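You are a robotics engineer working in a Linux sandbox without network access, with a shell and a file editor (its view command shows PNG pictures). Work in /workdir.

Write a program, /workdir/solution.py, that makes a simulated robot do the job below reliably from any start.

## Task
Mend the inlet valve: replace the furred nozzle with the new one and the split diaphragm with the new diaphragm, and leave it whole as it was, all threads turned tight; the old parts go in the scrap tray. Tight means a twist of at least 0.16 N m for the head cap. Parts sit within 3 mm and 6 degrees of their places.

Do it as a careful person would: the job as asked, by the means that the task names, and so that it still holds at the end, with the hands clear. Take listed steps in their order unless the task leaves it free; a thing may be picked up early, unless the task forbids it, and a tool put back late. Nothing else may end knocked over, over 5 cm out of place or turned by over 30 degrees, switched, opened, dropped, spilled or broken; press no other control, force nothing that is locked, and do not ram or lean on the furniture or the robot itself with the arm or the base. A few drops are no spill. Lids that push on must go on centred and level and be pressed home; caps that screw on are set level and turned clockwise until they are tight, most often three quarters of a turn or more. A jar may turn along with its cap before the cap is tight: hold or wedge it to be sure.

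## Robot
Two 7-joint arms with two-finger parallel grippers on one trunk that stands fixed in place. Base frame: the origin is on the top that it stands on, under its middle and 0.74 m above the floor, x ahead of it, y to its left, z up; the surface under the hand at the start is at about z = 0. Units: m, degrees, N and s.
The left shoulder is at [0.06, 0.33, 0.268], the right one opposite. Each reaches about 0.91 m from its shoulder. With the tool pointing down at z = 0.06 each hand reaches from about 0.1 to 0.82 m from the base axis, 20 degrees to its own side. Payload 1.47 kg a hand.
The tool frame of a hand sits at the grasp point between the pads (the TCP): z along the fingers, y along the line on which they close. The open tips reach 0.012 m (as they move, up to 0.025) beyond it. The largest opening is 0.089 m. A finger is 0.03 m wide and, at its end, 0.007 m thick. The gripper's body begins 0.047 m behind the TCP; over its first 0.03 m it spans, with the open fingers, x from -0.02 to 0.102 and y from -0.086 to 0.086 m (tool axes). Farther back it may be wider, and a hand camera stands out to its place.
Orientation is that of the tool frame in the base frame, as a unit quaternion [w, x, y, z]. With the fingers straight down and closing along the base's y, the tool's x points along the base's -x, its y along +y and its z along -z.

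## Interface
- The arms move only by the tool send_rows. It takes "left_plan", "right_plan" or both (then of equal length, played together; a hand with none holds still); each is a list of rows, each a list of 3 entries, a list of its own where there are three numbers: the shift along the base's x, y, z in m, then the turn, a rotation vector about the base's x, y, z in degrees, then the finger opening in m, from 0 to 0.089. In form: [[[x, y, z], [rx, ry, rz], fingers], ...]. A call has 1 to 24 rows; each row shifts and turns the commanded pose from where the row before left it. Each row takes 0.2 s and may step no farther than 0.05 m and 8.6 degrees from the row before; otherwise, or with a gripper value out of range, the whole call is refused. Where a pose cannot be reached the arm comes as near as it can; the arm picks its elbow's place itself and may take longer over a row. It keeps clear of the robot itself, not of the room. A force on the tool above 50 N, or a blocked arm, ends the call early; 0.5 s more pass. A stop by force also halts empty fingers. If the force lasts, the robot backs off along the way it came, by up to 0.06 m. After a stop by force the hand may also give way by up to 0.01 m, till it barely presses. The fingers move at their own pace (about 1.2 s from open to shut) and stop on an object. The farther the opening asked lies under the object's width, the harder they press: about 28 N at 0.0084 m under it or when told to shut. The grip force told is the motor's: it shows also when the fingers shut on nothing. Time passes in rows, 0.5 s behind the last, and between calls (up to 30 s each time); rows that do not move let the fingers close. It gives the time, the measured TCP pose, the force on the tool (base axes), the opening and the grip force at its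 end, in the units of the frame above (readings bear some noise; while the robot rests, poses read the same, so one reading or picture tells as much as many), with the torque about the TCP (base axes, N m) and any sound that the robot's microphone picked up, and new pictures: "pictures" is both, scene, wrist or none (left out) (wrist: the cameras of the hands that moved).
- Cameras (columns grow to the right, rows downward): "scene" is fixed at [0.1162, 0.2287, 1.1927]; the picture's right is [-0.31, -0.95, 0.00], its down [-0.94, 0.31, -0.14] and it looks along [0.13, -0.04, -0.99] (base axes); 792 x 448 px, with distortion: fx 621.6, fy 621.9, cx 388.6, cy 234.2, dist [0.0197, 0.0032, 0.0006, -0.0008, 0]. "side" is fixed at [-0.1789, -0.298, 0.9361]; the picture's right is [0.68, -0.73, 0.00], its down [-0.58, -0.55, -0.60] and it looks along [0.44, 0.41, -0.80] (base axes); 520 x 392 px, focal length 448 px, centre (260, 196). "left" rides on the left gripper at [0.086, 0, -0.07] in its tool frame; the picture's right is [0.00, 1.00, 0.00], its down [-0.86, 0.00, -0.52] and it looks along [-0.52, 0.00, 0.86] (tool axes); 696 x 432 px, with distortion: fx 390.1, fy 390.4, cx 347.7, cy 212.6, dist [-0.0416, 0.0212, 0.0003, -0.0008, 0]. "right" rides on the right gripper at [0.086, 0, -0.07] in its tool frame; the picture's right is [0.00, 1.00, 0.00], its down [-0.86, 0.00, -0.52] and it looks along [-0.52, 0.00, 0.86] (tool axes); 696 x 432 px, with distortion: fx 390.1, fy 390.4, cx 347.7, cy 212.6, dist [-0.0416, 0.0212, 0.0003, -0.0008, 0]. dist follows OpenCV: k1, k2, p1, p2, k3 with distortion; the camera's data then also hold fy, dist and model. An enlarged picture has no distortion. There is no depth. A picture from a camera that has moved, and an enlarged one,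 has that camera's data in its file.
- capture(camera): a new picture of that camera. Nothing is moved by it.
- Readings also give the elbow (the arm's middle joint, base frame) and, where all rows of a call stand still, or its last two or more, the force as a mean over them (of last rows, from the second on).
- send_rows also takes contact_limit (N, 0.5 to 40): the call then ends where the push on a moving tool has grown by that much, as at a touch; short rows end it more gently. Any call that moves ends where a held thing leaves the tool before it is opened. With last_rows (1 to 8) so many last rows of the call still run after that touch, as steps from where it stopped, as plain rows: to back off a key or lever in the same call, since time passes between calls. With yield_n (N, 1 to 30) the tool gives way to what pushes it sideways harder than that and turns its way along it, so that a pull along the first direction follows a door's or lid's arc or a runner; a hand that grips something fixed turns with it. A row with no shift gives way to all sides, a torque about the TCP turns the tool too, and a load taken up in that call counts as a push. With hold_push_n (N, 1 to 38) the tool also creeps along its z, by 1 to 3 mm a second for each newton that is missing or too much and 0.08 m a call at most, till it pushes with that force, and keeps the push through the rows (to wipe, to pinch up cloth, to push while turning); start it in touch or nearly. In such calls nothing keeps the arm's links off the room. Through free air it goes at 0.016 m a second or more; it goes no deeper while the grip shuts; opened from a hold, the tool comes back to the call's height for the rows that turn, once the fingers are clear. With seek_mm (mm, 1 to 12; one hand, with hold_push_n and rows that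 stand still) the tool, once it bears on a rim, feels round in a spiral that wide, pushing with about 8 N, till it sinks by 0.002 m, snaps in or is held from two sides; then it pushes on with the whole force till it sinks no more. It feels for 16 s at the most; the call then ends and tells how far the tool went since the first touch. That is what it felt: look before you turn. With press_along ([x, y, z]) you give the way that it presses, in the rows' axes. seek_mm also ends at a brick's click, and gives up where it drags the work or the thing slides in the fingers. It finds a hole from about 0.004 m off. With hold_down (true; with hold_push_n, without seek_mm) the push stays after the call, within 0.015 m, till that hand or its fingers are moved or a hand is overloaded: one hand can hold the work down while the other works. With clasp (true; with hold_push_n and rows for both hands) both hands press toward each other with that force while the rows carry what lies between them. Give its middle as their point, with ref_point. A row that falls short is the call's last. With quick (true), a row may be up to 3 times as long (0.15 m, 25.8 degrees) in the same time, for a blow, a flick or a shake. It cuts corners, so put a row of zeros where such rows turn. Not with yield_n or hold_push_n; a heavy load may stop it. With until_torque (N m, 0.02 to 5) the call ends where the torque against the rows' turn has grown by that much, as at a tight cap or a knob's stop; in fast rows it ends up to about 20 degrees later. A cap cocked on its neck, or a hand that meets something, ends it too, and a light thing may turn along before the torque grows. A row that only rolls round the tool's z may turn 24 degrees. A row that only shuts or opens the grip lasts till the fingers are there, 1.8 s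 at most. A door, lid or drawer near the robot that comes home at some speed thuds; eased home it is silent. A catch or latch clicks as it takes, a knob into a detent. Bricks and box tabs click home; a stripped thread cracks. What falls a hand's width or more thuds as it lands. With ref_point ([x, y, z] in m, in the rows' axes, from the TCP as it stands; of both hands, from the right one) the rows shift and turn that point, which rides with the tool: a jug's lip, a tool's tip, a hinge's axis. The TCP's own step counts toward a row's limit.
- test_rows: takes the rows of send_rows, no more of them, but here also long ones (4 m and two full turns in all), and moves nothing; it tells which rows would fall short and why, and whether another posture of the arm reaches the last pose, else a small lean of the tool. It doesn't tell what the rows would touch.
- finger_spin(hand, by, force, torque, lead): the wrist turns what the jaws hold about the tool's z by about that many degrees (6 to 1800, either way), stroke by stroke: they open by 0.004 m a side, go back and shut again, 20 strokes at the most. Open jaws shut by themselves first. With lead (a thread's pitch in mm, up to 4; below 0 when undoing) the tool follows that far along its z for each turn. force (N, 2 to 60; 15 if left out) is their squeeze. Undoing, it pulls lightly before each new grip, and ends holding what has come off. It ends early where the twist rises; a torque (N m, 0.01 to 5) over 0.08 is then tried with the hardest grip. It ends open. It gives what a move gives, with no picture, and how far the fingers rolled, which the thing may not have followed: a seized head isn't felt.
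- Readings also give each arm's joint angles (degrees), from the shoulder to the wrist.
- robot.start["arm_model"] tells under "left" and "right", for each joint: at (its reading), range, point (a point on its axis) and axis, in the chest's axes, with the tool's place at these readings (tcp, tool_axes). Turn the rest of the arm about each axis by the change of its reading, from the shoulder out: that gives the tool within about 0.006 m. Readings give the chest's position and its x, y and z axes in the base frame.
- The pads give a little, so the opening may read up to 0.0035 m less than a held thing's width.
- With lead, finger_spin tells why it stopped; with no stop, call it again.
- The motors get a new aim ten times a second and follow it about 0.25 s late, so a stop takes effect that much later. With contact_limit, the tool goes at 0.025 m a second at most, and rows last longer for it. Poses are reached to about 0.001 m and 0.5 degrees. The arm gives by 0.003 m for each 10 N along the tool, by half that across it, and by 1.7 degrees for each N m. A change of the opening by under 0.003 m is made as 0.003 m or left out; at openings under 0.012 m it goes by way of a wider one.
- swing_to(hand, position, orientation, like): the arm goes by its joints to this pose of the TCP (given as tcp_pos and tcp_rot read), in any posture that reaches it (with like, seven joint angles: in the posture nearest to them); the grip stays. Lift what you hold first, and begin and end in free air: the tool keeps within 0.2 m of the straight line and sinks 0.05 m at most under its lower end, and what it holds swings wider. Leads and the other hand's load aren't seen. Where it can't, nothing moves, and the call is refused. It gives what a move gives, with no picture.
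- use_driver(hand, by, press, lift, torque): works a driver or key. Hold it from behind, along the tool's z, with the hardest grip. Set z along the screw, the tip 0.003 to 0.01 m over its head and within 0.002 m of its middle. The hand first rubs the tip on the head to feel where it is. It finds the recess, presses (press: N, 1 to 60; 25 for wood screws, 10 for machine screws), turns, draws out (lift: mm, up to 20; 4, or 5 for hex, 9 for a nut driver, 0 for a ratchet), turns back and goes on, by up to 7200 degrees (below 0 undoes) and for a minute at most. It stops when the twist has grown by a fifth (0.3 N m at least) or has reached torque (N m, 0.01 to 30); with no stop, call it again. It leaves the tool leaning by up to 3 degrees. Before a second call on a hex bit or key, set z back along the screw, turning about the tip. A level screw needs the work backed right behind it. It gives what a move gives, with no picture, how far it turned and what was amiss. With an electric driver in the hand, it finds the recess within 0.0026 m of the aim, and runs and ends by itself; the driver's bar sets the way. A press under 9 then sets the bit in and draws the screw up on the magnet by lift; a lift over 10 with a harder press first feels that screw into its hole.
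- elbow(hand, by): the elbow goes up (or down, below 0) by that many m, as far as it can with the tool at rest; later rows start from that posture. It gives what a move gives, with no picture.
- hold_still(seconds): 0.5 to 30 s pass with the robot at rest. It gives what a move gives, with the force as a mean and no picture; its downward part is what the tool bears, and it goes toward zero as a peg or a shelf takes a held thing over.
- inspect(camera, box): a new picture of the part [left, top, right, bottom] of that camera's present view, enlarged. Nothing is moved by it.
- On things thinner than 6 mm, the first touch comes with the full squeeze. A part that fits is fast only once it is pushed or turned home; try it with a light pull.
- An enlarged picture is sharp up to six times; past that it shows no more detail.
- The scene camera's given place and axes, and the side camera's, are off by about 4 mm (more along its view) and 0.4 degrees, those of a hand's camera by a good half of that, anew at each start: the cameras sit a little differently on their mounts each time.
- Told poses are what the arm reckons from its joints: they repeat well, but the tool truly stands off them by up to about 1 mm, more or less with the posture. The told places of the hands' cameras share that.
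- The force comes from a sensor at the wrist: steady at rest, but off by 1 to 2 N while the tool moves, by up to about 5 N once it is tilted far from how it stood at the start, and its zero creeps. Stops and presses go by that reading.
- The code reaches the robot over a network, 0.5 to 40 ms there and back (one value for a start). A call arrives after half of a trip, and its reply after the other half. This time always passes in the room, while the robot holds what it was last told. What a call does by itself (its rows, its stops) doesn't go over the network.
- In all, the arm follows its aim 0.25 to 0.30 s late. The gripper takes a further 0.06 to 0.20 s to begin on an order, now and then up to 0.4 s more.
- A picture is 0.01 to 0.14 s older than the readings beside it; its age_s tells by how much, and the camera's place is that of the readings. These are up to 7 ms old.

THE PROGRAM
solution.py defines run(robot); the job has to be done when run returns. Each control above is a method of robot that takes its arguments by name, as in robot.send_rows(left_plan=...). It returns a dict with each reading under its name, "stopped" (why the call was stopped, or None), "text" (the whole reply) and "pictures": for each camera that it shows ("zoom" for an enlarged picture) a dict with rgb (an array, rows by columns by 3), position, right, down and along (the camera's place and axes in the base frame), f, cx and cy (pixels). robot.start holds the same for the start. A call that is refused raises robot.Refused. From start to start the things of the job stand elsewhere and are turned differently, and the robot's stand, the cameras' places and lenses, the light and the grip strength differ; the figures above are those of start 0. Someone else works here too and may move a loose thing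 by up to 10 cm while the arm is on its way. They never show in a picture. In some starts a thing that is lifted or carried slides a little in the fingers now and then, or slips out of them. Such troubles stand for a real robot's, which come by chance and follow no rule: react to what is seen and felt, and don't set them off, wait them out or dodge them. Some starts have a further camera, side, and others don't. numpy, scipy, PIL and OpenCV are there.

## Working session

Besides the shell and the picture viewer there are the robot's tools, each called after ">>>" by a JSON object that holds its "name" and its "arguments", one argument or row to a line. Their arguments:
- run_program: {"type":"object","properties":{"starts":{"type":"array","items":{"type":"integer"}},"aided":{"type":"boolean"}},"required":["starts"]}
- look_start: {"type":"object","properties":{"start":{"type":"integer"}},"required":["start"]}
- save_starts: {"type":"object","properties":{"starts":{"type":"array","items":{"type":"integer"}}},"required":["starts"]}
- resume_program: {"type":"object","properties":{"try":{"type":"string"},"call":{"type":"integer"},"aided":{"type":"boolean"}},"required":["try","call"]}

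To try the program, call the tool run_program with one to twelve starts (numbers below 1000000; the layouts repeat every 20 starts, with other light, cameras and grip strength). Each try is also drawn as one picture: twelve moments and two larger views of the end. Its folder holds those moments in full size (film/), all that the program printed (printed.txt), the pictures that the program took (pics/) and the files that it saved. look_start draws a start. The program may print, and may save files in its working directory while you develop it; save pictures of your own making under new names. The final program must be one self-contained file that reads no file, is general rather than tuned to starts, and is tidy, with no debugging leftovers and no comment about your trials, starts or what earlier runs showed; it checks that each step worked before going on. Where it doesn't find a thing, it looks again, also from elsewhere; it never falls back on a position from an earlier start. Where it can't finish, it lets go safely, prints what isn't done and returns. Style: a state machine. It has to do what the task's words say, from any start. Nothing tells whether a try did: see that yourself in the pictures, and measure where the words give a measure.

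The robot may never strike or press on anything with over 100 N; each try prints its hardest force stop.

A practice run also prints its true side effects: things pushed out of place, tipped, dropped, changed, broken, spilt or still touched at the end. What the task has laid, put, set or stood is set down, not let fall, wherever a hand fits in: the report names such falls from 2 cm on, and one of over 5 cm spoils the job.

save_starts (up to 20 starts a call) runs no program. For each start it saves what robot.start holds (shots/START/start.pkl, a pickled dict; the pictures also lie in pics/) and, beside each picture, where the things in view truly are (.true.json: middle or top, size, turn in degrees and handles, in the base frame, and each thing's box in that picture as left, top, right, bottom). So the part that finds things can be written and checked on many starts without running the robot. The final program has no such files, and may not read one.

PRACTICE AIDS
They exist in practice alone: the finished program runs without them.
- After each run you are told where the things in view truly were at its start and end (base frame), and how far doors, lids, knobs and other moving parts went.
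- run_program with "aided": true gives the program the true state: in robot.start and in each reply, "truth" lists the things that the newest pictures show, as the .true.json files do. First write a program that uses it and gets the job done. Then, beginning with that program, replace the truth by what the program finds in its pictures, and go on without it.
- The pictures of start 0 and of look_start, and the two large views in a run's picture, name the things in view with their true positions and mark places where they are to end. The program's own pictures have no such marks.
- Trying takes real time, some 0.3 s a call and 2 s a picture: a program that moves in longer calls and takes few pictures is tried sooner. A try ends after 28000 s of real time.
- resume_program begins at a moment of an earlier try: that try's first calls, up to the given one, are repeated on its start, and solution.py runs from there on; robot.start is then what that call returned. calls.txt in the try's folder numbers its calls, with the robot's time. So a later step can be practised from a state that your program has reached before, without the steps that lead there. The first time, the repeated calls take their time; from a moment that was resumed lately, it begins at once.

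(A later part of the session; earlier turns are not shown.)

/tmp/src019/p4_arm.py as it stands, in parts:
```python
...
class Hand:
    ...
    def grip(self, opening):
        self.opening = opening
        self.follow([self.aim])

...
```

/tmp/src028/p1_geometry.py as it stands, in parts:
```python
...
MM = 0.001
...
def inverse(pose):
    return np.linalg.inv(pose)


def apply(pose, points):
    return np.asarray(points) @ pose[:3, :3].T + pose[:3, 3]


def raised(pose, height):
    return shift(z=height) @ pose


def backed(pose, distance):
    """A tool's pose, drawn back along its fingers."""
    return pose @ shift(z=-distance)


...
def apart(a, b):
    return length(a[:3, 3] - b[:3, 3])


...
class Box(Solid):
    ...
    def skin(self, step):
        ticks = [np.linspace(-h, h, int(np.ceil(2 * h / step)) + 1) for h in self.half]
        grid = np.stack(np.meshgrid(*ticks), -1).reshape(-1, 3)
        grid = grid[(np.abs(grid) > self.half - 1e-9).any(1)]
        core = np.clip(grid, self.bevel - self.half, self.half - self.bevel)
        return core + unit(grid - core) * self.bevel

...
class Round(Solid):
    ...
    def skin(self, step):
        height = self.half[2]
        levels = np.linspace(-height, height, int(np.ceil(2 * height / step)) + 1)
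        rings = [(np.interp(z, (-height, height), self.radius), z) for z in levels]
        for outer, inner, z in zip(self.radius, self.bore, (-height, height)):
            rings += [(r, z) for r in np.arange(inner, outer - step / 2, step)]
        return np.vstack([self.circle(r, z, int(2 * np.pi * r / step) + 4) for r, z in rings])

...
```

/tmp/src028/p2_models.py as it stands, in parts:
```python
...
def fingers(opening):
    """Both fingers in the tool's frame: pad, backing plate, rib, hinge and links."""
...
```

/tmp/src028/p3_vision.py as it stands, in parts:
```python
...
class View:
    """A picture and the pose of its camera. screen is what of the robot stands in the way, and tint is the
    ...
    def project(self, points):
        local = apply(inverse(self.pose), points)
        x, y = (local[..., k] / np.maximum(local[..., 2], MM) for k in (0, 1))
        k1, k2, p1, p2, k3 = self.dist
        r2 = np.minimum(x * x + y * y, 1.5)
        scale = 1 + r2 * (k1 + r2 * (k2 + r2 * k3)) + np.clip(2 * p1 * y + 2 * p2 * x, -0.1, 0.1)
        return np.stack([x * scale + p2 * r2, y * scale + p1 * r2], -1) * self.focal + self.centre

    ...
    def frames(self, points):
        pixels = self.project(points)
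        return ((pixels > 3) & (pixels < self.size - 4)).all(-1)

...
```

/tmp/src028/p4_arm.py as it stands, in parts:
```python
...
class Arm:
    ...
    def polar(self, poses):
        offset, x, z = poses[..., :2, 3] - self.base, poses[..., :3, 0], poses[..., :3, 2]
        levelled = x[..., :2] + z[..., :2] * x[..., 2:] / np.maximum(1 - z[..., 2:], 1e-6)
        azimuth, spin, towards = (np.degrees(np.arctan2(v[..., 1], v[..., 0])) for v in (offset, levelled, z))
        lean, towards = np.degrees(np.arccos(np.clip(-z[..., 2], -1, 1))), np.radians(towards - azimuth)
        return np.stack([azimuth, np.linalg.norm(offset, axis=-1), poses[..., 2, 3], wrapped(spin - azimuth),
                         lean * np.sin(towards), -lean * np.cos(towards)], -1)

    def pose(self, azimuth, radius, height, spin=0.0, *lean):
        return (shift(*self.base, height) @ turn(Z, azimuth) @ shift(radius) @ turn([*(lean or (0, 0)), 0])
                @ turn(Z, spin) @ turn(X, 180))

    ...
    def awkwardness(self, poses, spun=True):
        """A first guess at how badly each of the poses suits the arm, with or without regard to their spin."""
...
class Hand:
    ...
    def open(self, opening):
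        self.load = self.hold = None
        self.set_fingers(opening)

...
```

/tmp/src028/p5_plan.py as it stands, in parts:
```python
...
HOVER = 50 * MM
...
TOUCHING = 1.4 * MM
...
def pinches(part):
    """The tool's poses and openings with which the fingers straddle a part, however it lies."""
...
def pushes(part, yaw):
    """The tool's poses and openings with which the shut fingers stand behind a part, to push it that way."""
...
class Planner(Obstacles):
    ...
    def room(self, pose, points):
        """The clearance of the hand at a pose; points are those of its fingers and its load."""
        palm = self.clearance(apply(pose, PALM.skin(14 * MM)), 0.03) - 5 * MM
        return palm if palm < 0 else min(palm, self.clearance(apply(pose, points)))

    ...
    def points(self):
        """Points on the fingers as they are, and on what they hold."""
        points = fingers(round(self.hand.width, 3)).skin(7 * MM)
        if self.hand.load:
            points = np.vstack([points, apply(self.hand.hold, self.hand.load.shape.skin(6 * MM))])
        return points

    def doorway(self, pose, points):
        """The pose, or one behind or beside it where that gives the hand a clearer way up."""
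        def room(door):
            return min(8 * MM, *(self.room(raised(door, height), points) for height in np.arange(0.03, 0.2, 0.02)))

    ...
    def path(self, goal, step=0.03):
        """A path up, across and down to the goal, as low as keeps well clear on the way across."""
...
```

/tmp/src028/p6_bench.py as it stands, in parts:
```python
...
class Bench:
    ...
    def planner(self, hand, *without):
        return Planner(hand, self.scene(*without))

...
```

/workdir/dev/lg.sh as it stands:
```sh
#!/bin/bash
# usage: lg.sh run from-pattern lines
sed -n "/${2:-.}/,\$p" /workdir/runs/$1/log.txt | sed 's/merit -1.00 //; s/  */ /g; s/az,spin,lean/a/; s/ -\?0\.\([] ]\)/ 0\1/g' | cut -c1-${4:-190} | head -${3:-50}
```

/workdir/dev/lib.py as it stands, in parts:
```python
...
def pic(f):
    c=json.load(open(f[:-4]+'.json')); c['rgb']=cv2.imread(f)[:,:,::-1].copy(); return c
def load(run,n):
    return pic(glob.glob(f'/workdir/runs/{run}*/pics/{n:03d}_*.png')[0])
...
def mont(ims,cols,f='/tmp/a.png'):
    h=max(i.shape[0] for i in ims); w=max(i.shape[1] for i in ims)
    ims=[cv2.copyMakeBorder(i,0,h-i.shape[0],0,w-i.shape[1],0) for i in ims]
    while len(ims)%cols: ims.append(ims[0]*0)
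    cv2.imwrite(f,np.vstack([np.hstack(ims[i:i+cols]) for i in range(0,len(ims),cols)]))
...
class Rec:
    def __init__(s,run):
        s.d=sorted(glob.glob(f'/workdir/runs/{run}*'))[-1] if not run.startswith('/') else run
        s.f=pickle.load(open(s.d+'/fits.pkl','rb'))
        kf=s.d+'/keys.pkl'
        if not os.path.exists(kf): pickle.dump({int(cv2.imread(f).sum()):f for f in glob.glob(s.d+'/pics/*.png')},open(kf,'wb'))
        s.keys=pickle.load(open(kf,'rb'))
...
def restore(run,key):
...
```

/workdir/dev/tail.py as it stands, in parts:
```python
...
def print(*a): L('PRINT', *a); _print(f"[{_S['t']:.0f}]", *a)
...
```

>>> {"name": "run_program", "arguments": {
  "starts": [69,72,75,76,81,82,86,90,91,92,93,94],
  "aided": true
}}

```text
start 69: the program ran to its end; ended at 1926 s after 949 calls; force stops 0; side effects: iv diaphragm old was dropped, not set down; picture: runs/028_start69/film.png
truly, at the start (base frame, m): new nozzle middle [0.105, -0.006, 0.014], turned 78.0 degrees; new diaphragm middle [0.143, -0.162, 0.007], turned 126.0 degrees; float arm middle [0.23, -0.123, 0.147], turned -90.0 degrees; pivot pin middle [0.227, -0.085, 0.177], turned -90.0 degrees; head cap middle [0.23, -0.025, 0.141], turned -90.0 degrees; scrap tray top [0.316, -0.355, 0.004], turned -100.0 degrees; scrap tray middle [0.316, -0.355, 0.015], turned -100.0 degrees
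truly, at the end (base frame, m): new nozzle middle [0.105, -0.006, 0.014], turned 78.0 degrees; seat ring middle [0.231, -0.025, 0.133], turned -90.0 degrees; new diaphragm middle [0.143, -0.162, 0.007], turned 126.0 degrees; float arm middle [0.601, -0.313, 0.027], turned -69.0 degrees; pivot pin middle [0.326, 0.119, 0.007], turned 15.0 degrees; head cap middle [0.434, -0.197, 0.029], turned -45.0 degrees; furred nozzle middle [0.23, -0.025, 0.127], turned -90.0 degrees; split diaphragm middle [0.467, -0.044, 0.009], turned -50.0 degrees; scrap tray top [0.316, -0.355, 0.004], turned -100.0 degrees
[177] Could not put the float arm aside: the float arm slipped out of the fingers.
[396] Could not put the split diaphragm in the scrap tray: the split diaphragm slipped out of the fingers.
[594] Could not find the split diaphragm: the left hand cannot reach its goal.
[788] Could not find the split diaphragm: the split diaphragm is nowhere to be seen.
[962] Could not find the split diaphragm: the split diaphragm is nowhere to be seen.
[1166] Could not find the split diaphragm: the split diaphragm is nowhere to be seen.
[1378] Could not find the split diaphragm: the split diaphragm is nowhere to be seen.
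[1584] Could not find the split diaphragm: the split diaphragm is nowhere to be seen.
[1744] Could not find the split diaphragm: the split diaphragm is nowhere to be seen.
[1908] Could not find the split diaphragm: the split diaphragm is nowhere to be seen.
[1926] Not done: put the furred nozzle in the scrap tray; put the split diaphragm in the scrap tray; fit the new nozzle; fit the new diaphragm; fit the head cap; fit the float arm; fit the pivot pin; tighten the head cap.

start 72: the program ran to its end; ended at 1350 s after 728 calls; force stops 0; side effects: iv nozzle old was dropped, not set down; picture: runs/028_start72/film.png
truly, at the start (base frame, m): new nozzle middle [0.39, 0.156, 0.014], turned -56.0 degrees; new diaphragm middle [0.325, 0.262, 0.007], turned 57.0 degrees; float arm middle [0.33, -0.123, 0.147], turned -90.0 degrees; pivot pin middle [0.327, -0.085, 0.177], turned -90.0 degrees; head cap middle [0.33, -0.025, 0.141], turned -90.0 degrees; scrap tray top [0.245, -0.323, 0.004], turned -64.0 degrees; leaflet middle [0.604, 0.179, 0.133], turned -74.0 degrees; spares block middle [0.305, 0.164, 0.009], turned -81.0 degrees; scrap tray middle [0.245, -0.323, 0.015], turned -64.0 degrees
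truly, at the end (base frame, m): float arm middle [0.33, -0.123, 0.147], turned -90.0 degrees; pivot pin middle [0.327, -0.084, 0.177], turned -91.0 degrees; head cap middle [0.33, -0.025, 0.142], turned 179.0 degrees; furred nozzle middle [0.205, -0.332, 0.012], turned 9.0 degrees; split diaphragm middle [0.271, -0.351, 0.011], turned -136.0 degrees; scrap tray top [0.245, -0.323, 0.004], turned -64.0 degrees
[178] Could not put the float arm aside: the float arm slipped out of the fingers.
[431] Could not put the seat ring aside: the seat ring slipped out of the fingers.
[474] Could not put the furred nozzle in the scrap tray: the furred nozzle slipped out of the fingers.
[761] Could not fit the head cap: the head cap slipped out of the fingers.
[1133] Could not fit the float arm: no grip suits the float arm as it is.
[1133] Could not put the float arm aside: no grip suits the float arm as it is.
[1255] Could not fit the pivot pin: the pivot pin is not where it was.
[1350] The valve is mended.

start 75: the program ran to its end; ended at 1741 s after 849 calls; force stops 0; side effects: iv cap on the floor; picture: runs/028_start75/film.png
truly, at the start (base frame, m): new nozzle middle [0.379, 0.112, 0.014], turned 91.0 degrees; new diaphragm middle [0.393, 0.244, 0.007], turned -108.0 degrees; float arm middle [0.33, -0.073, 0.147], turned -90.0 degrees; pivot pin middle [0.327, -0.035, 0.177], turned -90.0 degrees; head cap middle [0.33, 0.025, 0.141], turned -90.0 degrees; scrap tray top [0.318, -0.342, 0.004], turned -77.0 degrees; scrap tray middle [0.318, -0.342, 0.015], turned -77.0 degrees
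truly, at the end (base frame, m): new nozzle middle [0.379, 0.112, 0.014], turned 91.0 degrees; seat ring middle [0.33, 0.025, 0.133], turned -90.0 degrees; new diaphragm middle [0.393, 0.244, 0.007], turned -108.0 degrees; float arm middle [0.413, 0.435, 0.037], turned -165.0 degrees; pivot pin middle [0.473, -0.049, 0.007], turned -150.0 degrees; head cap middle [-0.991, 0.096, -0.714], turned -145.0 degrees; split diaphragm middle [0.33, 0.025, 0.148], turned -90.0 degrees; scrap tray top [0.318, -0.342, 0.004], turned -77.0 degrees
[343] Could not put the head cap aside: the head cap slipped out of the fingers.
[358] Could not find the head cap: the right hand cannot reach its goal.
[544] Could not find the head cap: the head cap is nowhere to be seen.
[756] Could not find the head cap: the head cap is nowhere to be seen.
[951] Could not find the head cap: the head cap is nowhere to be seen.
[1142] Could not find the head cap: the head cap is nowhere to be seen.
[1351] Could not find the head cap: the head cap is nowhere to be seen.
[1518] Could not find the head cap: the head cap is nowhere to be seen.
[1728] Could not find the head cap: the head cap is nowhere to be seen.
[1741] Not done: put the furred nozzle in the scrap tray; put the split diaphragm in the scrap tray; fit the new nozzle; fit the new diaphragm; fit the head cap; fit the float arm; fit the pivot pin; tighten the head cap.

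start 76: the program ran to its end; ended at 1255 s after 705 calls; force stops 0; side effects: none; picture: runs/028_start76/film.png
truly, at the start (base frame, m): new nozzle middle [0.262, 0.3, 0.014], turned -91.0 degrees; new diaphragm middle [0.341, 0.244, 0.007], turned -128.0 degrees; float arm middle [0.28, -0.073, 0.147], turned -90.0 degrees; pivot pin middle [0.277, -0.035, 0.177], turned -90.0 degrees; head cap middle [0.28, 0.025, 0.141], turned -90.0 degrees; scrap tray top [0.217, -0.304, 0.004], turned -117.0 degrees; leaflet middle [0.542, 0.215, 0.133], turned -110.0 degrees; scrap tray middle [0.217, -0.304, 0.015], turned -117.0 degrees; spares block middle [0.233, 0.2, 0.009], turned -63.0 degrees
truly, at the end (base frame, m): new nozzle middle [0.279, 0.025, 0.127], turned -136.0 degrees; new diaphragm middle [0.28, 0.024, 0.148], turned -25.0 degrees; float arm middle [0.281, -0.073, 0.147], turned -90.0 degrees; pivot pin middle [0.277, -0.035, 0.177], turned -89.0 degrees; head cap middle [0.28, 0.025, 0.142], turned -93.0 degrees; furred nozzle middle [0.212, -0.341, 0.018], turned 165.0 degrees; split diaphragm middle [0.244, -0.277, 0.011], turned -135.0 degrees; scrap tray top [0.217, -0.304, 0.004], turned -117.0 degrees
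[397] Could not put the seat ring aside: the seat ring slipped out of the fingers.
[525] Could not fit the seat ring: no grip suits the seat ring as it is.
[570] Could not put the seat ring aside: the right hand cannot reach its goal.
[656] Could not fit the new diaphragm: the new diaphragm is not where it was.
[691] Could not fit the new diaphragm: the new diaphragm slipped out of the fingers.
[703] Could not fit the new diaphragm: no grip suits the new diaphragm as it is.
[815] Could not fit the head cap: the head cap slipped out of the fingers.
[828] Could not fit the head cap: no grip suits the head cap as it is.
[1130] Could not fit the float arm: the float arm is not where it was.
[1255] The valve is mended.

start 81: the program ran to its end; ended at 595 s after 319 calls; force stops 0; side effects: iv diaphragm old was dropped, not set down; picture: runs/028_start81/film.png
truly, at the start (base frame, m): new nozzle middle [0.383, 0.048, 0.014], turned 74.0 degrees; new diaphragm middle [0.263, 0.045, 0.007], turned -54.0 degrees; float arm middle [0.28, -0.123, 0.147], turned -90.0 degrees; pivot pin middle [0.277, -0.085, 0.177], turned -90.0 degrees; head cap middle [0.28, -0.025, 0.141], turned -90.0 degrees; scrap tray top [0.197, -0.349, 0.004], turned -108.0 degrees; leaflet middle [0.531, 0.16, 0.133], turned -90.0 degrees; spares block middle [0.317, 0.182, 0.009], turned -116.0 degrees
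truly, at the end (base frame, m): new nozzle middle [0.383, 0.048, 0.014], turned 74.0 degrees; seat ring middle [0.28, -0.025, 0.133], turned -90.0 degrees; new diaphragm middle [0.263, 0.045, 0.007], turned -54.0 degrees; float arm middle [0.454, -0.279, 0.037], turned -135.0 degrees; pivot pin middle [0.435, -0.154, 0.007], turned -60.0 degrees; head cap middle [0.581, -0.322, 0.029], turned -55.0 degrees; furred nozzle middle [0.28, -0.025, 0.127], turned -90.0 degrees; split diaphragm middle [0.263, -0.269, 0.007], turned -108.0 degrees; scrap tray top [0.197, -0.349, 0.004], turned -108.0 degrees
[362] Could not put the split diaphragm in the scrap tray: the split diaphragm slipped out of the fingers.
[376] Could not put the split diaphragm in the scrap tray: no grip suits the split diaphragm as it is.
[395] Could not put the split diaphragm aside: the left hand cannot reach its goal.
[395] Could not shove the split diaphragm into the open: no hand gets at the split diaphragm.
[413] Could not put the split diaphragm in the scrap tray: no grip suits the split diaphragm as it is.
[413] Could not put the split diaphragm aside: no grip suits the split diaphragm as it is.
[413] Could not shove the split diaphragm into the open: no hand gets at the split diaphragm.
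[441] Could not put the split diaphragm in the scrap tray: no grip suits the split diaphragm as it is.
[441] Could not put the split diaphragm aside: no grip suits the split diaphragm as it is.
[441] Could not shove the split diaphragm into the open: no hand gets at the split diaphragm.
[468] Could not put the split diaphragm in the scrap tray: no grip suits the split diaphragm as it is.
[468] Could not put the split diaphragm aside: no grip suits the split diaphragm as it is.
[468] Could not shove the split diaphragm into the open: no hand gets at the split diaphragm.
[497] Could not put the split diaphragm in the scrap tray: no grip suits the split diaphragm as it is.
[497] Could not put the split diaphragm aside: no grip suits the split diaphragm as it is.
[497] Could not shove the split diaphragm into the open: no hand gets at the split diaphragm.
[526] Could not put the split diaphragm in the scrap tray: no grip suits the split diaphragm as it is.
[526] Could not put the split diaphragm aside: no grip suits the split diaphragm as it is.
[526] Could not shove the split diaphragm into the open: no hand gets at the split diaphragm.
[553] Could not put the split diaphragm in the scrap tray: no grip suits the split diaphragm as it is.
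[553] Could not put the split diaphragm aside: no grip suits the split diaphragm as it is.
[553] Could not shove the split diaphragm into the open: no hand gets at the split diaphragm.
[595] Not done: put the furred nozzle in the scrap tray; put the split diaphragm in the scrap tray; fit the new nozzle; fit the new diaphragm; fit the head cap; fit the float arm; fit the pivot pin; tighten the head cap.

start 82: the program ran to its end; ended at 993 s after 563 calls; force stops 0; side effects: iv nozzle old was dropped, not set down; picture: runs/028_start82/film.png
truly, at the start (base frame, m): new nozzle middle [0.34, 0.242, 0.014], turned 163.0 degrees; new diaphragm middle [0.337, 0.122, 0.011], turned 99.0 degrees; float arm middle [0.28, 0.027, 0.147], turned -90.0 degrees; pivot pin middle [0.277, 0.065, 0.177], turned -90.0 degrees; head cap middle [0.28, 0.125, 0.141], turned -90.0 degrees; scrap tray top [0.247, -0.257, 0.004], turned -81.0 degrees; leaflet middle [0.576, 0.427, 0.133], turned -84.0 degrees; spares block middle [0.172, 0.263, 0.009], turned -117.0 degrees; scrap tray middle [0.247, -0.257, 0.015], turned -81.0 degrees
truly, at the end (base frame, m): new nozzle middle [0.279, 0.125, 0.127], turned 133.0 degrees; seat ring middle [0.281, 0.125, 0.133], turned -3.0 degrees; new diaphragm middle [0.281, 0.124, 0.148], turned 58.0 degrees; float arm middle [0.281, 0.027, 0.147], turned -90.0 degrees; pivot pin middle [0.277, 0.065, 0.177], turned -89.0 degrees; head cap middle [0.28, 0.125, 0.142], turned -84.0 degrees; furred nozzle middle [0.275, -0.26, 0.016], turned 6.0 degrees; split diaphragm middle [0.252, -0.22, 0.011], turned 133.0 degrees; scrap tray top [0.247, -0.257, 0.004], turned -81.0 degrees
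[423] Could not put the seat ring aside: the seat ring slipped out of the fingers.
[483] Could not put the furred nozzle in the scrap tray: the furred nozzle slipped out of the fingers.
[993] The valve is mended.

start 86: the program ran to its end; ended at 1354 s after 775 calls; force stops 0; side effects: none; picture: runs/028_start86/film.png
truly, at the start (base frame, m): new nozzle middle [0.193, 0.054, 0.014], turned 110.0 degrees; new diaphragm middle [0.267, 0.128, 0.007], turned 75.0 degrees; float arm middle [0.33, 0.077, 0.147], turned -90.0 degrees; pivot pin middle [0.327, 0.115, 0.177], turned -90.0 degrees; head cap middle [0.33, 0.175, 0.141], turned -90.0 degrees; scrap tray top [0.45, -0.175, 0.004], turned -98.0 degrees; scrap tray middle [0.45, -0.175, 0.015], turned -98.0 degrees; spares block middle [0.194, 0.339, 0.009], turned -69.0 degrees
truly, at the end (base frame, m): float arm middle [0.331, 0.077, 0.147], turned -89.0 degrees; pivot pin middle [0.327, 0.115, 0.177], turned -91.0 degrees; head cap middle [0.33, 0.175, 0.142], turned 134.0 degrees; furred nozzle middle [0.434, -0.209, 0.018], turned -121.0 degrees; split diaphragm middle [0.444, -0.139, 0.011], turned -105.0 degrees; scrap tray top [0.45, -0.175, 0.004], turned -98.0 degrees; leaflet middle [0.522, 0.479, 0.133], turned -74.0 degrees
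[178] Could not put the float arm aside: the float arm slipped out of the fingers.
[408] Could not put the head cap aside: something is in the way of the head cap.
[559] Could not fit the seat ring: the seat ring slipped out of the fingers.
[638] Could not fit the new diaphragm: the new diaphragm slipped out of the fingers.
[713] Could not fit the head cap: the head cap slipped out of the fingers.
[758] Could not fit the head cap: the head cap slipped out of the fingers.
[772] Could not fit the head cap: no grip suits the head cap as it is.
[1065] Could not fit the float arm: no grip suits the float arm as it is.
[1093] Could not put the float arm aside: the float arm is not where it was.
[1168] Could not fit the float arm: the float arm is not where it was.
[1238] Could not fit the float arm: the float arm does not sit right.
[1354] The valve is mended.

start 90: the program ran to its end; ended at 1041 s after 577 calls; force stops 0; side effects: iv pin on the floor; picture: runs/028_start90/film.png
truly, at the start (base frame, m): new nozzle middle [0.191, 0.203, 0.014], turned 0.0 degrees; new diaphragm middle [0.404, 0.104, 0.007], turned 118.0 degrees; float arm middle [0.33, 0.077, 0.147], turned -90.0 degrees; pivot pin middle [0.327, 0.115, 0.177], turned -90.0 degrees; head cap middle [0.33, 0.175, 0.141], turned -90.0 degrees; scrap tray top [0.181, -0.096, 0.004], turned -67.0 degrees; leaflet middle [0.566, 0.43, 0.133], turned -69.0 degrees; spares block middle [0.227, 0.317, 0.009], turned -79.0 degrees
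truly, at the end (base frame, m): new nozzle middle [0.329, 0.175, 0.127], turned -15.0 degrees; new diaphragm middle [0.33, 0.174, 0.148], turned 103.0 degrees; float arm middle [0.33, 0.077, 0.147], turned -90.0 degrees; pivot pin middle [-0.041, 0.181, -0.733], turned -53.0 degrees; head cap middle [0.33, 0.175, 0.142], turned 20.0 degrees; furred nozzle middle [0.207, -0.125, 0.018], turned 120.0 degrees; split diaphragm middle [0.177, -0.058, 0.011], turned -136.0 degrees; scrap tray top [0.181, -0.097, 0.004], turned -67.0 degrees; scrap tray middle [0.181, -0.097, 0.015], turned -67.0 degrees; spares block middle [0.227, 0.317, 0.009], turned -79.0 degrees
[137] Could not put the pivot pin aside: the pivot pin slipped out of the fingers.
[561] Could not fit the seat ring: the seat ring slipped out of the fingers.
[911] Could not fit the pivot pin: no grip suits the pivot pin as it is.
[911] Could not put the pivot pin aside: no grip suits the pivot pin as it is.
[934] Could not shove the pivot pin into the open: no clear path for the left hand.
[934] Could not fit the pivot pin: no grip suits the pivot pin as it is.
[934] Could not put the pivot pin aside: no grip suits the pivot pin as it is.
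[978] Could not find the pivot pin: the left hand cannot reach its goal.
[978] Could not find the pivot pin: no clear path for the left hand.
[996] Could not fit the pivot pin: no grip suits the pivot pin as it is.
[996] Could not put the pivot pin aside: no grip suits the pivot pin as it is.
[1041] Could not find the pivot pin: no clear path for the left hand.
[1041] Could not find the pivot pin: no clear path for the left hand.
[1041] Could not find the pivot pin: no clear path for the left hand.
[1041] Could not find the pivot pin: no clear path for the left hand.
[1041] Could not find the pivot pin: no clear path for the left hand.
[1041] Could not find the pivot pin: no clear path for the left hand.
[1041] Not done: fit the pivot pin.

start 91: the program ran to its end; ended at 986 s after 589 calls; force stops 0; side effects: iv nozzle old was dropped, not set down; picture: runs/028_start91/film.png
truly, at the start (base frame, m): new nozzle middle [0.346, -0.074, 0.008], turned 90.0 degrees; new diaphragm middle [0.174, -0.086, 0.007], turned 53.0 degrees; float arm middle [0.28, -0.073, 0.147], turned -90.0 degrees; pivot pin middle [0.277, -0.035, 0.177], turned -90.0 degrees; head cap middle [0.28, 0.025, 0.141], turned -90.0 degrees; scrap tray top [0.231, -0.282, 0.004], turned -89.0 degrees; spares block middle [0.294, 0.161, 0.009], turned -89.0 degrees; leaflet middle [0.549, 0.239, 0.133], turned -89.0 degrees
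truly, at the end (base frame, m): new nozzle middle [0.28, 0.025, 0.127], turned 161.0 degrees; new diaphragm middle [0.279, 0.026, 0.148], turned 22.0 degrees; float arm middle [0.28, -0.073, 0.147], turned -90.0 degrees; pivot pin middle [0.275, -0.035, 0.177], turned -89.0 degrees; head cap middle [0.28, 0.025, 0.142], turned -82.0 degrees; furred nozzle middle [0.245, -0.317, 0.018], turned -139.0 degrees; split diaphragm middle [0.243, -0.246, 0.011], turned -136.0 degrees; scrap tray top [0.231, -0.282, 0.004], turned -89.0 degrees
[423] Could not put the furred nozzle in the scrap tray: the furred nozzle slipped out of the fingers.
[457] Could not fit the new nozzle: no grip suits the new nozzle as it is.
[505] Could not put the new nozzle aside: the new nozzle slipped out of the fingers.
[636] Could not fit the new diaphragm: the new diaphragm slipped out of the fingers.
[986] The valve is mended.

start 92: the program ran to its end; ended at 965 s after 567 calls; force stops 0; side effects: none; picture: runs/028_start92/film.png
truly, at the start (base frame, m): new nozzle middle [0.39, 0.156, 0.014], turned -56.0 degrees; new diaphragm middle [0.325, 0.262, 0.007], turned 57.0 degrees; float arm middle [0.33, -0.123, 0.147], turned -90.0 degrees; pivot pin middle [0.327, -0.085, 0.177], turned -90.0 degrees; head cap middle [0.33, -0.025, 0.141], turned -90.0 degrees; scrap tray top [0.245, -0.323, 0.004], turned -64.0 degrees; leaflet middle [0.604, 0.179, 0.133], turned -74.0 degrees; spares block middle [0.305, 0.164, 0.009], turned -81.0 degrees; scrap tray middle [0.245, -0.323, 0.015], turned -64.0 degrees
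truly, at the end (base frame, m): new nozzle middle [0.33, -0.024, 0.127], turned -71.0 degrees; seat ring middle [0.33, -0.025, 0.133], turned -90.0 degrees; new diaphragm middle [0.33, -0.025, 0.148], turned 14.0 degrees; float arm middle [0.33, -0.123, 0.147], turned -91.0 degrees; pivot pin middle [0.327, -0.085, 0.177], turned -73.0 degrees; head cap middle [0.33, -0.025, 0.142], turned -23.0 degrees; furred nozzle middle [0.22, -0.296, 0.012], turned -75.0 degrees; split diaphragm middle [0.272, -0.351, 0.011], turned -144.0 degrees; scrap tray top [0.245, -0.323, 0.004], turned -64.0 degrees
[142] Could not put the pivot pin aside: the pivot pin slipped out of the fingers.
[353] Could not put the head cap aside: the head cap slipped out of the fingers.
[431] Could not put the seat ring aside: the seat ring slipped out of the fingers.
[473] Could not put the furred nozzle in the scrap tray: the furred nozzle slipped out of the fingers.
[965] The valve is mended.

start 93: the program ran to its end; ended at 463 s after 251 calls; force stops 0; side effects: none; picture: runs/028_start93/film.png
truly, at the start (base frame, m): new nozzle middle [0.17, 0.235, 0.014], turned 127.0 degrees; new diaphragm middle [0.276, 0.351, 0.007], turned -123.0 degrees; float arm middle [0.23, 0.027, 0.147], turned -90.0 degrees; pivot pin middle [0.227, 0.065, 0.177], turned -90.0 degrees; head cap middle [0.23, 0.125, 0.141], turned -90.0 degrees; scrap tray top [0.15, -0.177, 0.004], turned -98.0 degrees; leaflet middle [0.51, 0.272, 0.133], turned -104.0 degrees
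truly, at the end (base frame, m): new nozzle middle [0.17, 0.235, 0.014], turned 127.0 degrees; seat ring middle [0.432, -0.301, 0.011], turned -15.0 degrees; new diaphragm middle [0.276, 0.351, 0.007], turned -123.0 degrees; float arm middle [0.491, -0.126, 0.037], turned -160.0 degrees; pivot pin middle [0.373, -0.028, 0.007], turned -180.0 degrees; head cap middle [0.328, 0.476, 0.029], turned -14.0 degrees; split diaphragm middle [0.167, -0.143, 0.011], turned -148.0 degrees; scrap tray top [0.15, -0.177, 0.004], turned -98.0 degrees; scrap tray middle [0.15, -0.177, 0.015], turned -98.0 degrees
[179] Could not put the float arm aside: the float arm slipped out of the fingers.
[463] Could not put the furred nozzle in the scrap tray: no clear path for the left hand.
[463] Could not put the furred nozzle in the scrap tray: no clear path for the left hand.
[463] Could not put the furred nozzle in the scrap tray: no clear path for the left hand.
[463] Could not put the furred nozzle in the scrap tray: no clear path for the left hand.
[463] Could not put the furred nozzle in the scrap tray: no clear path for the left hand.
[463] Could not put the furred nozzle in the scrap tray: no clear path for the left hand.
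[463] Could not put the furred nozzle in the scrap tray: no clear path for the left hand.
[463] Could not put the furred nozzle in the scrap tray: no clear path for the left hand.
[463] Not done: put the furred nozzle in the scrap tray; fit the new nozzle; fit the seat ring; fit the new diaphragm; fit the head cap; fit the float arm; fit the pivot pin; tighten the head cap.

start 94: the program ran to its end; ended at 1306 s after 727 calls; force stops 0; side effects: none; picture: runs/028_start94/film.png
truly, at the start (base frame, m): new nozzle middle [0.253, 0.295, 0.014], turned -1.0 degrees; new diaphragm middle [0.322, 0.289, 0.007], turned -84.0 degrees; float arm middle [0.28, -0.073, 0.147], turned -90.0 degrees; pivot pin middle [0.277, -0.035, 0.177], turned -90.0 degrees; head cap middle [0.28, 0.025, 0.141], turned -90.0 degrees; scrap tray top [0.38, -0.358, 0.004], turned -113.0 degrees; leaflet middle [0.52, 0.212, 0.133], turned -92.0 degrees; spares block middle [0.212, 0.141, 0.009], turned -59.0 degrees
truly, at the end (base frame, m): new nozzle middle [0.28, 0.025, 0.127], turned 14.0 degrees; seat ring middle [0.28, 0.025, 0.133], turned -119.0 degrees; new diaphragm middle [0.28, 0.025, 0.148], turned -134.0 degrees; float arm middle [0.281, -0.073, 0.147], turned -90.0 degrees; pivot pin middle [0.277, -0.035, 0.177], turned 91.0 degrees; head cap middle [0.28, 0.025, 0.142], turned -81.0 degrees; furred nozzle middle [0.408, -0.33, 0.018], turned -161.0 degrees; split diaphragm middle [0.378, -0.396, 0.011], turned -165.0 degrees; scrap tray top [0.38, -0.358, 0.004], turned -113.0 degrees
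[134] Could not put the pivot pin aside: the pivot pin slipped out of the fingers.
[430] Could not put the seat ring aside: the seat ring slipped out of the fingers.
[562] Could not fit the new nozzle: the new nozzle slipped out of the fingers.
[573] Could not fit the new nozzle: no grip suits the new nozzle as it is.
[624] Could not fit the new nozzle: no grip suits the new nozzle as it is.
[750] Could not fit the new diaphragm: the new diaphragm slipped out of the fingers.
[1068] Could not fit the pivot pin: no grip suits the pivot pin as it is.
[1068] Could not put the pivot pin aside: no grip suits the pivot pin as it is.
[1114] Could not find the pivot pin: the left hand cannot reach its goal.
[1128] Could not find the pivot pin: the left hand fell short of its goal.
[1156] Could not fit the pivot pin: no grip suits the pivot pin as it is.
[1156] Could not put the pivot pin aside: no grip suits the pivot pin as it is.
[1217] Could not fit the pivot pin: no grip suits the pivot pin as it is.
[1306] The valve is mended.
```

```bash
cd /workdir; dev/lg.sh 028_start93 "== SCRAP furred" 16 200; cat > dev/t41.py <<'E'
exec(open('/workdir/dev/lib.py').read())
def pol(h,pose): return f"{h.side} p={pose[:3, 3] * 1000} a={h.arm.polar(pose)[[0, 3, 4, 5]].round()}"
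job=restore(sys.argv[1],sys.argv[2]); b=job.bench
for t in b.things: print(t.name, None if t.pose is None else t.middle*1000)
for h in b.hands:
    h.width=h.opening if not h.load else h.load.grip.width
    print(pol(h,h.aim),h.load and h.load.name,h.width)
    pl=b.planner(h); pts=pl.points()
    print('room',pl.room(h.aim,pts))
    door=pl.doorway(h.aim,pts); print(apart(door,h.aim))
    print([round(pl.room(raised(door,z),pts)*1000) for z in np.arange(0,.3,.02)])
    try: print(len(pl.path(h.home)))
    except Trouble as e: print(e)
E
python3 dev/t41.py 028_start93 "SCRAP furred nozzle"
```

```text
 463.1 c251 99s == SCRAP furred nozzle
 463.1 c251 101s choose furred nozzle right p=[244. 129.2 150.8] a=[ 68. -53. 12. 9.] hold [-8. 0 27.3] pitch 15 w16 cost 4.9
 463.1 c251 102s last fit #98 sup 0.61 share 1.00 moved [ 0.4 -0.9 0 0. 0 0. ]
 463.1 c251 102s PRINT Could not put the furred nozzle in the scrap tray: no clear path for the left hand.
 463.1 c251 102s == SCRAP furred nozzle
 463.1 c251 104s choose furred nozzle right p=[244. 129.2 150.8] a=[ 68. -53. 12. 9.] hold [-8. 0 27.3] pitch 15 w16 cost 4.9
 463.1 c251 105s last fit #98 sup 0.61 share 1.00 moved [ 0.4 -0.9 0 0. 0 0. ]
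 463.1 c251 105s PRINT Could not put the furred nozzle in the scrap tray: no clear path for the left hand.
 463.1 c251 105s == SCRAP furred nozzle
 463.1 c251 107s choose furred nozzle right p=[244. 129.2 150.8] a=[ 68. -53. 12. 9.] hold [-8. 0 27.3] pitch 15 w16 cost 4.9
 463.1 c251 108s last fit #98 sup 0.61 share 1.00 moved [ 0.4 -0.9 0 0. 0 0. ]
 463.1 c251 108s PRINT Could not put the furred nozzle in the scrap tray: no clear path for the left hand.
 463.1 c251 108s == SCRAP furred nozzle
 463.1 c251 110s choose furred nozzle right p=[244. 129.2 150.8] a=[ 68. -53. 12. 9.] hold [-8. 0 27.3] pitch 15 w16 cost 4.9
 463.1 c251 111s last fit #98 sup 0.61 share 1.00 moved [ 0.4 -0.9 0 0. 0 0. ]
 463.1 c251 111s PRINT Could not put the furred nozzle in the scrap tray: no clear path for the left hand.
valve [230.04  41.42  92.  ]
scrap tray [ 149.94 -177.05   15.  ]
spares block [102.46 197.05   9.  ]
leaflet [510.56 272.92 131.86]
wall [732.   0. 500.]
furred nozzle [229.71 125.42 126.5 ]
new nozzle [169.76 234.52  13.5 ]
seat ring [ 431.63 -300.42   11.  ]
split diaphragm [ 167.02 -142.91   10.5 ]
new diaphragm [275.94 350.71   6.5 ]
head cap [327.78 476.28  29.6 ]
float arm [ 490.79 -126.25   37.1 ]
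pivot pin [372.74 -27.77   6.4 ]
right p=[ 300.7 -673.9  420. ] a=[-55.   0.  -0.   0.] None 0.029
room 0.024999999999999998
0.0
[25, 25, 25, 25, 25, 25, 25, 25, 25, 25, 25, 25, 25, 25, 25]
1
left p=[ 423.4 -286.    78. ] a=[-59.  -1.  -0. -15.] None 0.052000000000000005
room 0.024999999999999998
0.0
[25, 25, 25, 25, 25, 25, 25, 25, 25, 25, 25, 25, 25, 25, 25]
no clear path for the left hand
```

```bash
cd /workdir; dev/lg.sh 028_start90 "== FIT pivot" 60 200 | grep -vE "last fit|choose .* None|=="; python3 dev/t41.py 028_start90 "FIND pivot pin" | tail -10; echo; dev/lg.sh 028_start69 "DROP split" 24 230| grep -v "last fit"; echo;  dev/lg.sh 028_start81 "DROP split" 30 200| grep -v "last fit"
```

```text
 911.3 c540 152s PRINT Could not fit the pivot pin: no grip suits the pivot pin as it is.
 911.3 c540 156s PRINT Could not put the pivot pin aside: no grip suits the pivot pin as it is.
 911.3 c540 160s shove ('right p=[-28.1 172.1 29.3] a=[ 100. -100. -59. 10.]', array([-50., 0]), 24) 2.2
 911.3 c540 165s shove ('left p=[ -5.1 173.6 32.6] a=[-113. -52. 24. 18.]', array([-79.9, -29.1]), 34) -2.5
 934.2 c543 166s PRINT Could not shove the pivot pin into the open: no clear path for the left hand.
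 934.2 c543 167s PRINT Could not fit the pivot pin: no grip suits the pivot pin as it is.
 934.2 c543 171s PRINT Could not put the pivot pin aside: no grip suits the pivot pin as it is.
 934.2 c543 175s shove ('right p=[-28.1 172.1 29.3] a=[ 100. -100. -59. 10.]', array([-50., 0]), 24) 2.2
 934.2 c543 180s shove ('left p=[ -6.1 172.1 32.6] a=[-113. 113. 28. 12.]', array([-47. , 17.1]), 24) -2.0
 970.0 c549 181s feel False left [-0.1 -0.1 -0.2] F [-1.7 -0.9 -0.2] left p=[ -6.2 172. 32.4] a=[-113. 113. 28. 11.]
 975.6 c552 181s feel False left [ 0.1 -0.3 -0.3] F [-1. -1. -0.4] left p=[-53. 188.9 37.3] a=[-129. 129. 24. 19.]
 978.5 c555 182s SHORT left hand would fall short row 20 (row 20: the arm would meet the robot's body; short by 0.024 m and 0.0 degrees; another posture of the arm reaches the last pose) {}
 978.5 c555 182s cannot left p=[-83.4 334.8 272.6] a=[178. -78. 20. 4.]
 978.5 c555 182s PRINT Could not find the pivot pin: the left hand cannot reach its goal.
 978.5 c555 183s PRINT Could not find the pivot pin: no clear path for the left hand.
 985.1 c559 183s examine pivot pin [-58.1 191.2 6.4]
 995.5 c568 191s examined pivot pin True #156.. 90:0.76 90:0.76 [22 fits, best 0.76] err [ 0.4 -0.2 -0.6] tilt 90/90 yaw -6.2|174/-96.0
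 995.5 c568 193s PRINT Could not fit the pivot pin: no grip suits the pivot pin as it is.
 995.5 c568 198s PRINT Could not put the pivot pin aside: no grip suits the pivot pin as it is.
 995.5 c568 204s shove ('right p=[-48.5 183.9 31.3] a=[102. 48. 37. -33.]', array([ 38.3, -32.1]), 32) 1.3
 995.5 c568 210s shove ('left p=[-56.9 187.3 32.5] a=[-129. -51. 23. 19.]', array([-65.1, -54.6]), 22) -1.6
1030.6 c572 210s feel False left [-0.2 -0.2 -0.2] F [-1.2 -0.9 -0.3] left p=[-57.1 187.1 32.3] a=[-129. -51. 23. 19.]
1038.1 c575 210s feel False left [-0.1 -0.4 0 ] F [-1.2 -1.1 -0.4] left p=[-122.1 132.2 37.5] a=[-133. -47. 22. 21.]
1039.0 c576 210s SOUND heard thud
1040.6 c577 210s SOUND heard thud
right p=[ 301. -674.  420.] a=[-55.   0.  -0.   0.] None 0.067
room 0.024999999999999998
0.0
[25, 25, 25, 25, 25, 25, 25, 25, 25, 25, 25, 25, 25, 25, 25]
1
left p=[-147.   132.6   80.8] a=[-136.  -44.   21.   22.] None 0.06
room 0.024999999999999998
0.0
[25, 25, 25, 25, 25, 25, 25, 25, 25, 25, 25, 25, 25, 25, 25]
no clear path for the left hand

 392.5 c225 85s DROP split diaphragm at [270.1 -64.7 211.4] row 4/21
 393.5 c226 85s SOUND heard thud
 396.1 c228 85s PRINT Could not put the split diaphragm in the scrap tray: the split diaphragm slipped out of the fingers.
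 396.1 c228 85s == FIND split diaphragm
 400.0 c232 85s examine split diaphragm [ 62.1 -154. 6.5]
 409.9 c240 95s examined split diaphragm False #89.. [24 fits, best 0.03] err [-166.2 -64.3 201.9] tilt 0/8 yaw -138.6|87/-50.0 (old 5)
 409.9 c240 95s examine split diaphragm [152.8 -72.2 6.5]
 434.8 c250 104s examined split diaphragm False #113.. [24 fits, best 0.22] err [-166.2 -64.3 201.9] tilt 0/8 yaw -138.6|87/-50.0 (old 15)
 434.8 c250 104s examine split diaphragm [ 174.4 -143.6 6.5]
 455.1 c258 112s examined split diaphragm False #137.. [24 fits, best 0.30] err [-166.2 -64.3 201.9] tilt 0/8 yaw -138.6|87/-50.0 (old 23)
 455.1 c258 112s examine split diaphragm [ 300.8 -108.3 6.5]
 476.0 c267 119s examined split diaphragm False #161.. [24 fits, best 0.15] err [-166.2 -64.3 201.9] tilt 0/8 yaw -138.6|87/-50.0 (old 32)
 500.9 c281 120s calibrate left #185 sup 0.89 share 0.88 moved [-0. 0 0. 0.1 0 -0.1] [ 5.4 -18.1]
 520.6 c295 121s calibrate right #186 sup 0.82 share 0.99 moved [-0. 0 0. 0 -0. 0] [ 5.9 -20.8]
 520.6 c295 121s examine split diaphragm [-32.7 128.8 6.5]
 541.2 c306 130s examined split diaphragm False #187.. [24 fits, best 0.01] err [-166.2 -64.3 201.9] tilt 0/8 yaw -138.6|87/-50.0
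 541.2 c306 130s examine split diaphragm [ 90.8 -246.4 6.5]
 570.2 c317 141s examined split diaphragm False #211.. [24 fits, best 0.15] err [-166.2 -64.3 201.9] tilt 0/8 yaw -138.6|87/-50.0
 570.2 c317 141s examine split diaphragm [-29.3 241.4 6.5]
 593.5 c324 141s SHORT left hand would fall short row 20 (row 20: the arm would meet the robot's body; short by 0.009 m and 2.0 degrees; another posture of the arm reaches the last pose) {}
 593.5 c324 141s cannot left p=[109.6 190.9 275.7] a=[-70. 50. -15. 13.]
 593.5 c324 141s PRINT Could not find the split diaphragm: the left hand cannot reach its goal.

 358.1 c216 69s DROP split diaphragm at [ 274.7 -253.9 235.3] row 12/23
 359.1 c217 69s SOUND heard thud
 361.8 c219 69s PRINT Could not put the split diaphragm in the scrap tray: the split diaphragm slipped out of the fingers.
 361.8 c219 69s == FIND split diaphragm
 366.9 c223 69s examine split diaphragm [ 261.5 -268.3 6.5]
 376.2 c231 76s examined split diaphragm True #62.. 0:0.93 0:0.93 0:0.93 0:0.93 0:0.93 179:0.26 174:0.21 150:0.13 152:0.15 139:0.12 [15 fits, best 0.95] err [-0.3 -0.6 -0.5] tilt 0/0 yaw -0.0|-115/-10
 376.2 c231 76s == SCRAP split diaphragm
 376.2 c231 78s choose split diaphragm None
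 376.2 c231 78s PRINT Could not put the split diaphragm in the scrap tray: no grip suits the split diaphragm as it is.
 376.2 c231 78s == PUT_ASIDE split diaphragm
 376.2 c231 80s choose split diaphragm None
 376.2 c231 81s choose split diaphragm left p=[ 264.3 -263.9 32.3] a=[-71. -34. 8. 12.] hold [12.4 0 23.4] pitch 15 w12 cost 10.1
 395.0 c234 81s SHORT left hand would fall short row 16, 17, 18 (row 16: the arm is stretched; short by 0.01 m and 1.0 degrees; another posture of the arm reaches the last pose) {}
 395.0 c234 81s cannot left p=[ 260.9 -276.4 80.6] a=[-72. -33. 8. 13.]
 395.0 c234 81s PRINT Could not put the split diaphragm aside: the left hand cannot reach its goal.
 395.0 c234 81s == SHOVE split diaphragm
 395.0 c234 82s shove None inf
 395.0 c234 83s shove None inf
 395.0 c234 83s PRINT Could not shove the split diaphragm into the open: no hand gets at the split diaphragm.
 395.0 c234 83s == FIND split diaphragm
 404.2 c238 84s examine split diaphragm [ 263.9 -268.9 6.5]
 412.8 c246 91s examined split diaphragm True #77.. 0:0.93 0:0.93 0:0.92 0:0.92 0:0.92 179:0.25 140:0.14 140:0.14 136:0.13 155:0.18 [15 fits, best 0.93] err [-0.2 -0.7 -0.5] tilt 0/0 yaw -154.5|25/-10
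 412.8 c246 91s == SCRAP split diaphragm
 412.8 c246 92s choose split diaphragm None
 412.8 c246 92s PRINT Could not put the split diaphragm in the scrap tray: no grip suits the split diaphragm as it is.
```

```bash
cd /workdir; cat > dev/t47.py <<'E'
exec(open('/workdir/dev/lib.py').read())
def pol(h,pose): return f"{h.side} p={pose[:3, 3] * 1000} a={h.arm.polar(pose)[[0, 3, 4, 5]].round()}"
job=restore('028_start81','SHOVE split diaphragm'); b=job.bench; p=b.old_diaphragm
for t in b.things: print(t.name, None if t.pose is None else t.middle*1000)
print(apply(inverse(b.tray.pose),p.middle)*1000)
for h in b.hands:
    pl=b.planner(h,p); c=Counter()
    for nm,it in (('pinch',pinches(p)),('push',(x for yaw in range(0,360,20) for x in pushes(p,yaw)))):
        for pose,o in it:
            poses=[pose,backed(pose,.02),backed(pose,HOVER)]
            pts=np.vstack([fingers(round(w,3)).skin(5*MM) for w in {o,o/2}])
            c[nm,bool(np.isfinite(h.arm.awkwardness(np.array(poses))).all()),all(pl.room(q,pts)>TOUCHING for q in poses),all(map(pl.reaches,poses))]+=1
    print(h.side,sorted(c.items()))
E
python3 dev/t47.py; cat > dev/t45.py <<'E'
exec(open('/workdir/dev/lib.py').read())
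R=Rec('028_start69')
P=np.array([.467,-.044,.009]); ims=[]
job=restore('028_start69','FIND split diaphragm'); b=job.bench
for t in b.things: print(t.name, None if t.pose is None else t.middle*1000)
for f in sorted(glob.glob(R.d+'/pics/*.png')):
    v=View(pic(f))
    if int(f.split('/')[-1][:3])>40 and v.frames(P[None])[0]:
        u=v.project(P).astype(int); im=cv2.copyMakeBorder(v.rgb[:,:,::-1],60,60,60,60,0)[u[1]:u[1]+120,u[0]:u[0]+120]
        im=cv2.resize(im,None,fx=2,fy=2); cv2.putText(im,f.split('/')[-1],(2,12),0,.4,(0,255,255)); ims.append(im)
mont(ims[:12],6)
E
python3 dev/t45.py
```

```text
valve [ 279.78 -109.39   92.  ]
scrap tray [ 199.11 -348.89   15.  ]
spares block [317.6  181.77   9.  ]
leaflet [532.02 160.73 131.86]
wall [783.   0. 500.]
furred nozzle [280.03 -25.39 126.5 ]
new nozzle [383.26  47.52  13.5 ]
seat ring [280.03 -25.39 133.  ]
split diaphragm [ 262.52 -269.69    6.5 ]
new diaphragm [263.21  44.82   6.5 ]
head cap [ 581.17 -322.45   29.6 ]
float arm [ 453.23 -279.81   37.1 ]
pivot pin [ 434.44 -155.3     6.4 ]
[ 95.16 -35.18   6.5 ]
right [(('pinch', False, False, False), 324), (('pinch', False, False, True), 8), (('pinch', False, True, False), 8), (('pinch', True, False, False), 53), (('pinch', True, False, True), 135), (('push', False, False, False), 558), (('push', False, False, True), 63), (('push', False, True, False), 15), (('push', False, True, True), 3), (('push', True, False, False), 114), (('push', True, False, True), 469), (('push', True, True, False), 5), (('push', True, True, True), 25)]
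left [(('pinch', False, False, False), 164), (('pinch', False, False, True), 51), (('pinch', False, True, False), 4), (('pinch', False, True, True), 3), (('pinch', True, False, False), 39), (('pinch', True, False, True), 266), (('pinch', True, True, True), 1), (('push', False, False, False), 612), (('push', False, False, True), 129), (('push', False, True, False), 34), (('push', False, True, True), 8), (('push', True, False, False), 147), (('push', True, False, True), 316), (('push', True, True, True), 6)]
valve [ 229.99 -108.74   92.  ]
scrap tray [ 318.35 -356.05   15.  ]
spares block [196.35 191.45   9.  ]
leaflet [534.25 169.21 131.86]
wall [732.   0. 500.]
furred nozzle [229.89 -24.74 126.5 ]
new nozzle [104.84  -6.5   13.5 ]
seat ring [229.89 -24.74 133.  ]
split diaphragm [ 300.77 -108.33  210.9 ]
new diaphragm [ 142.54 -162.12    6.5 ]
head cap [ 433.89 -196.66   29.6 ]
float arm [ 602.78 -312.38   27.  ]
pivot pin [326.05 119.16   6.4 ]
```

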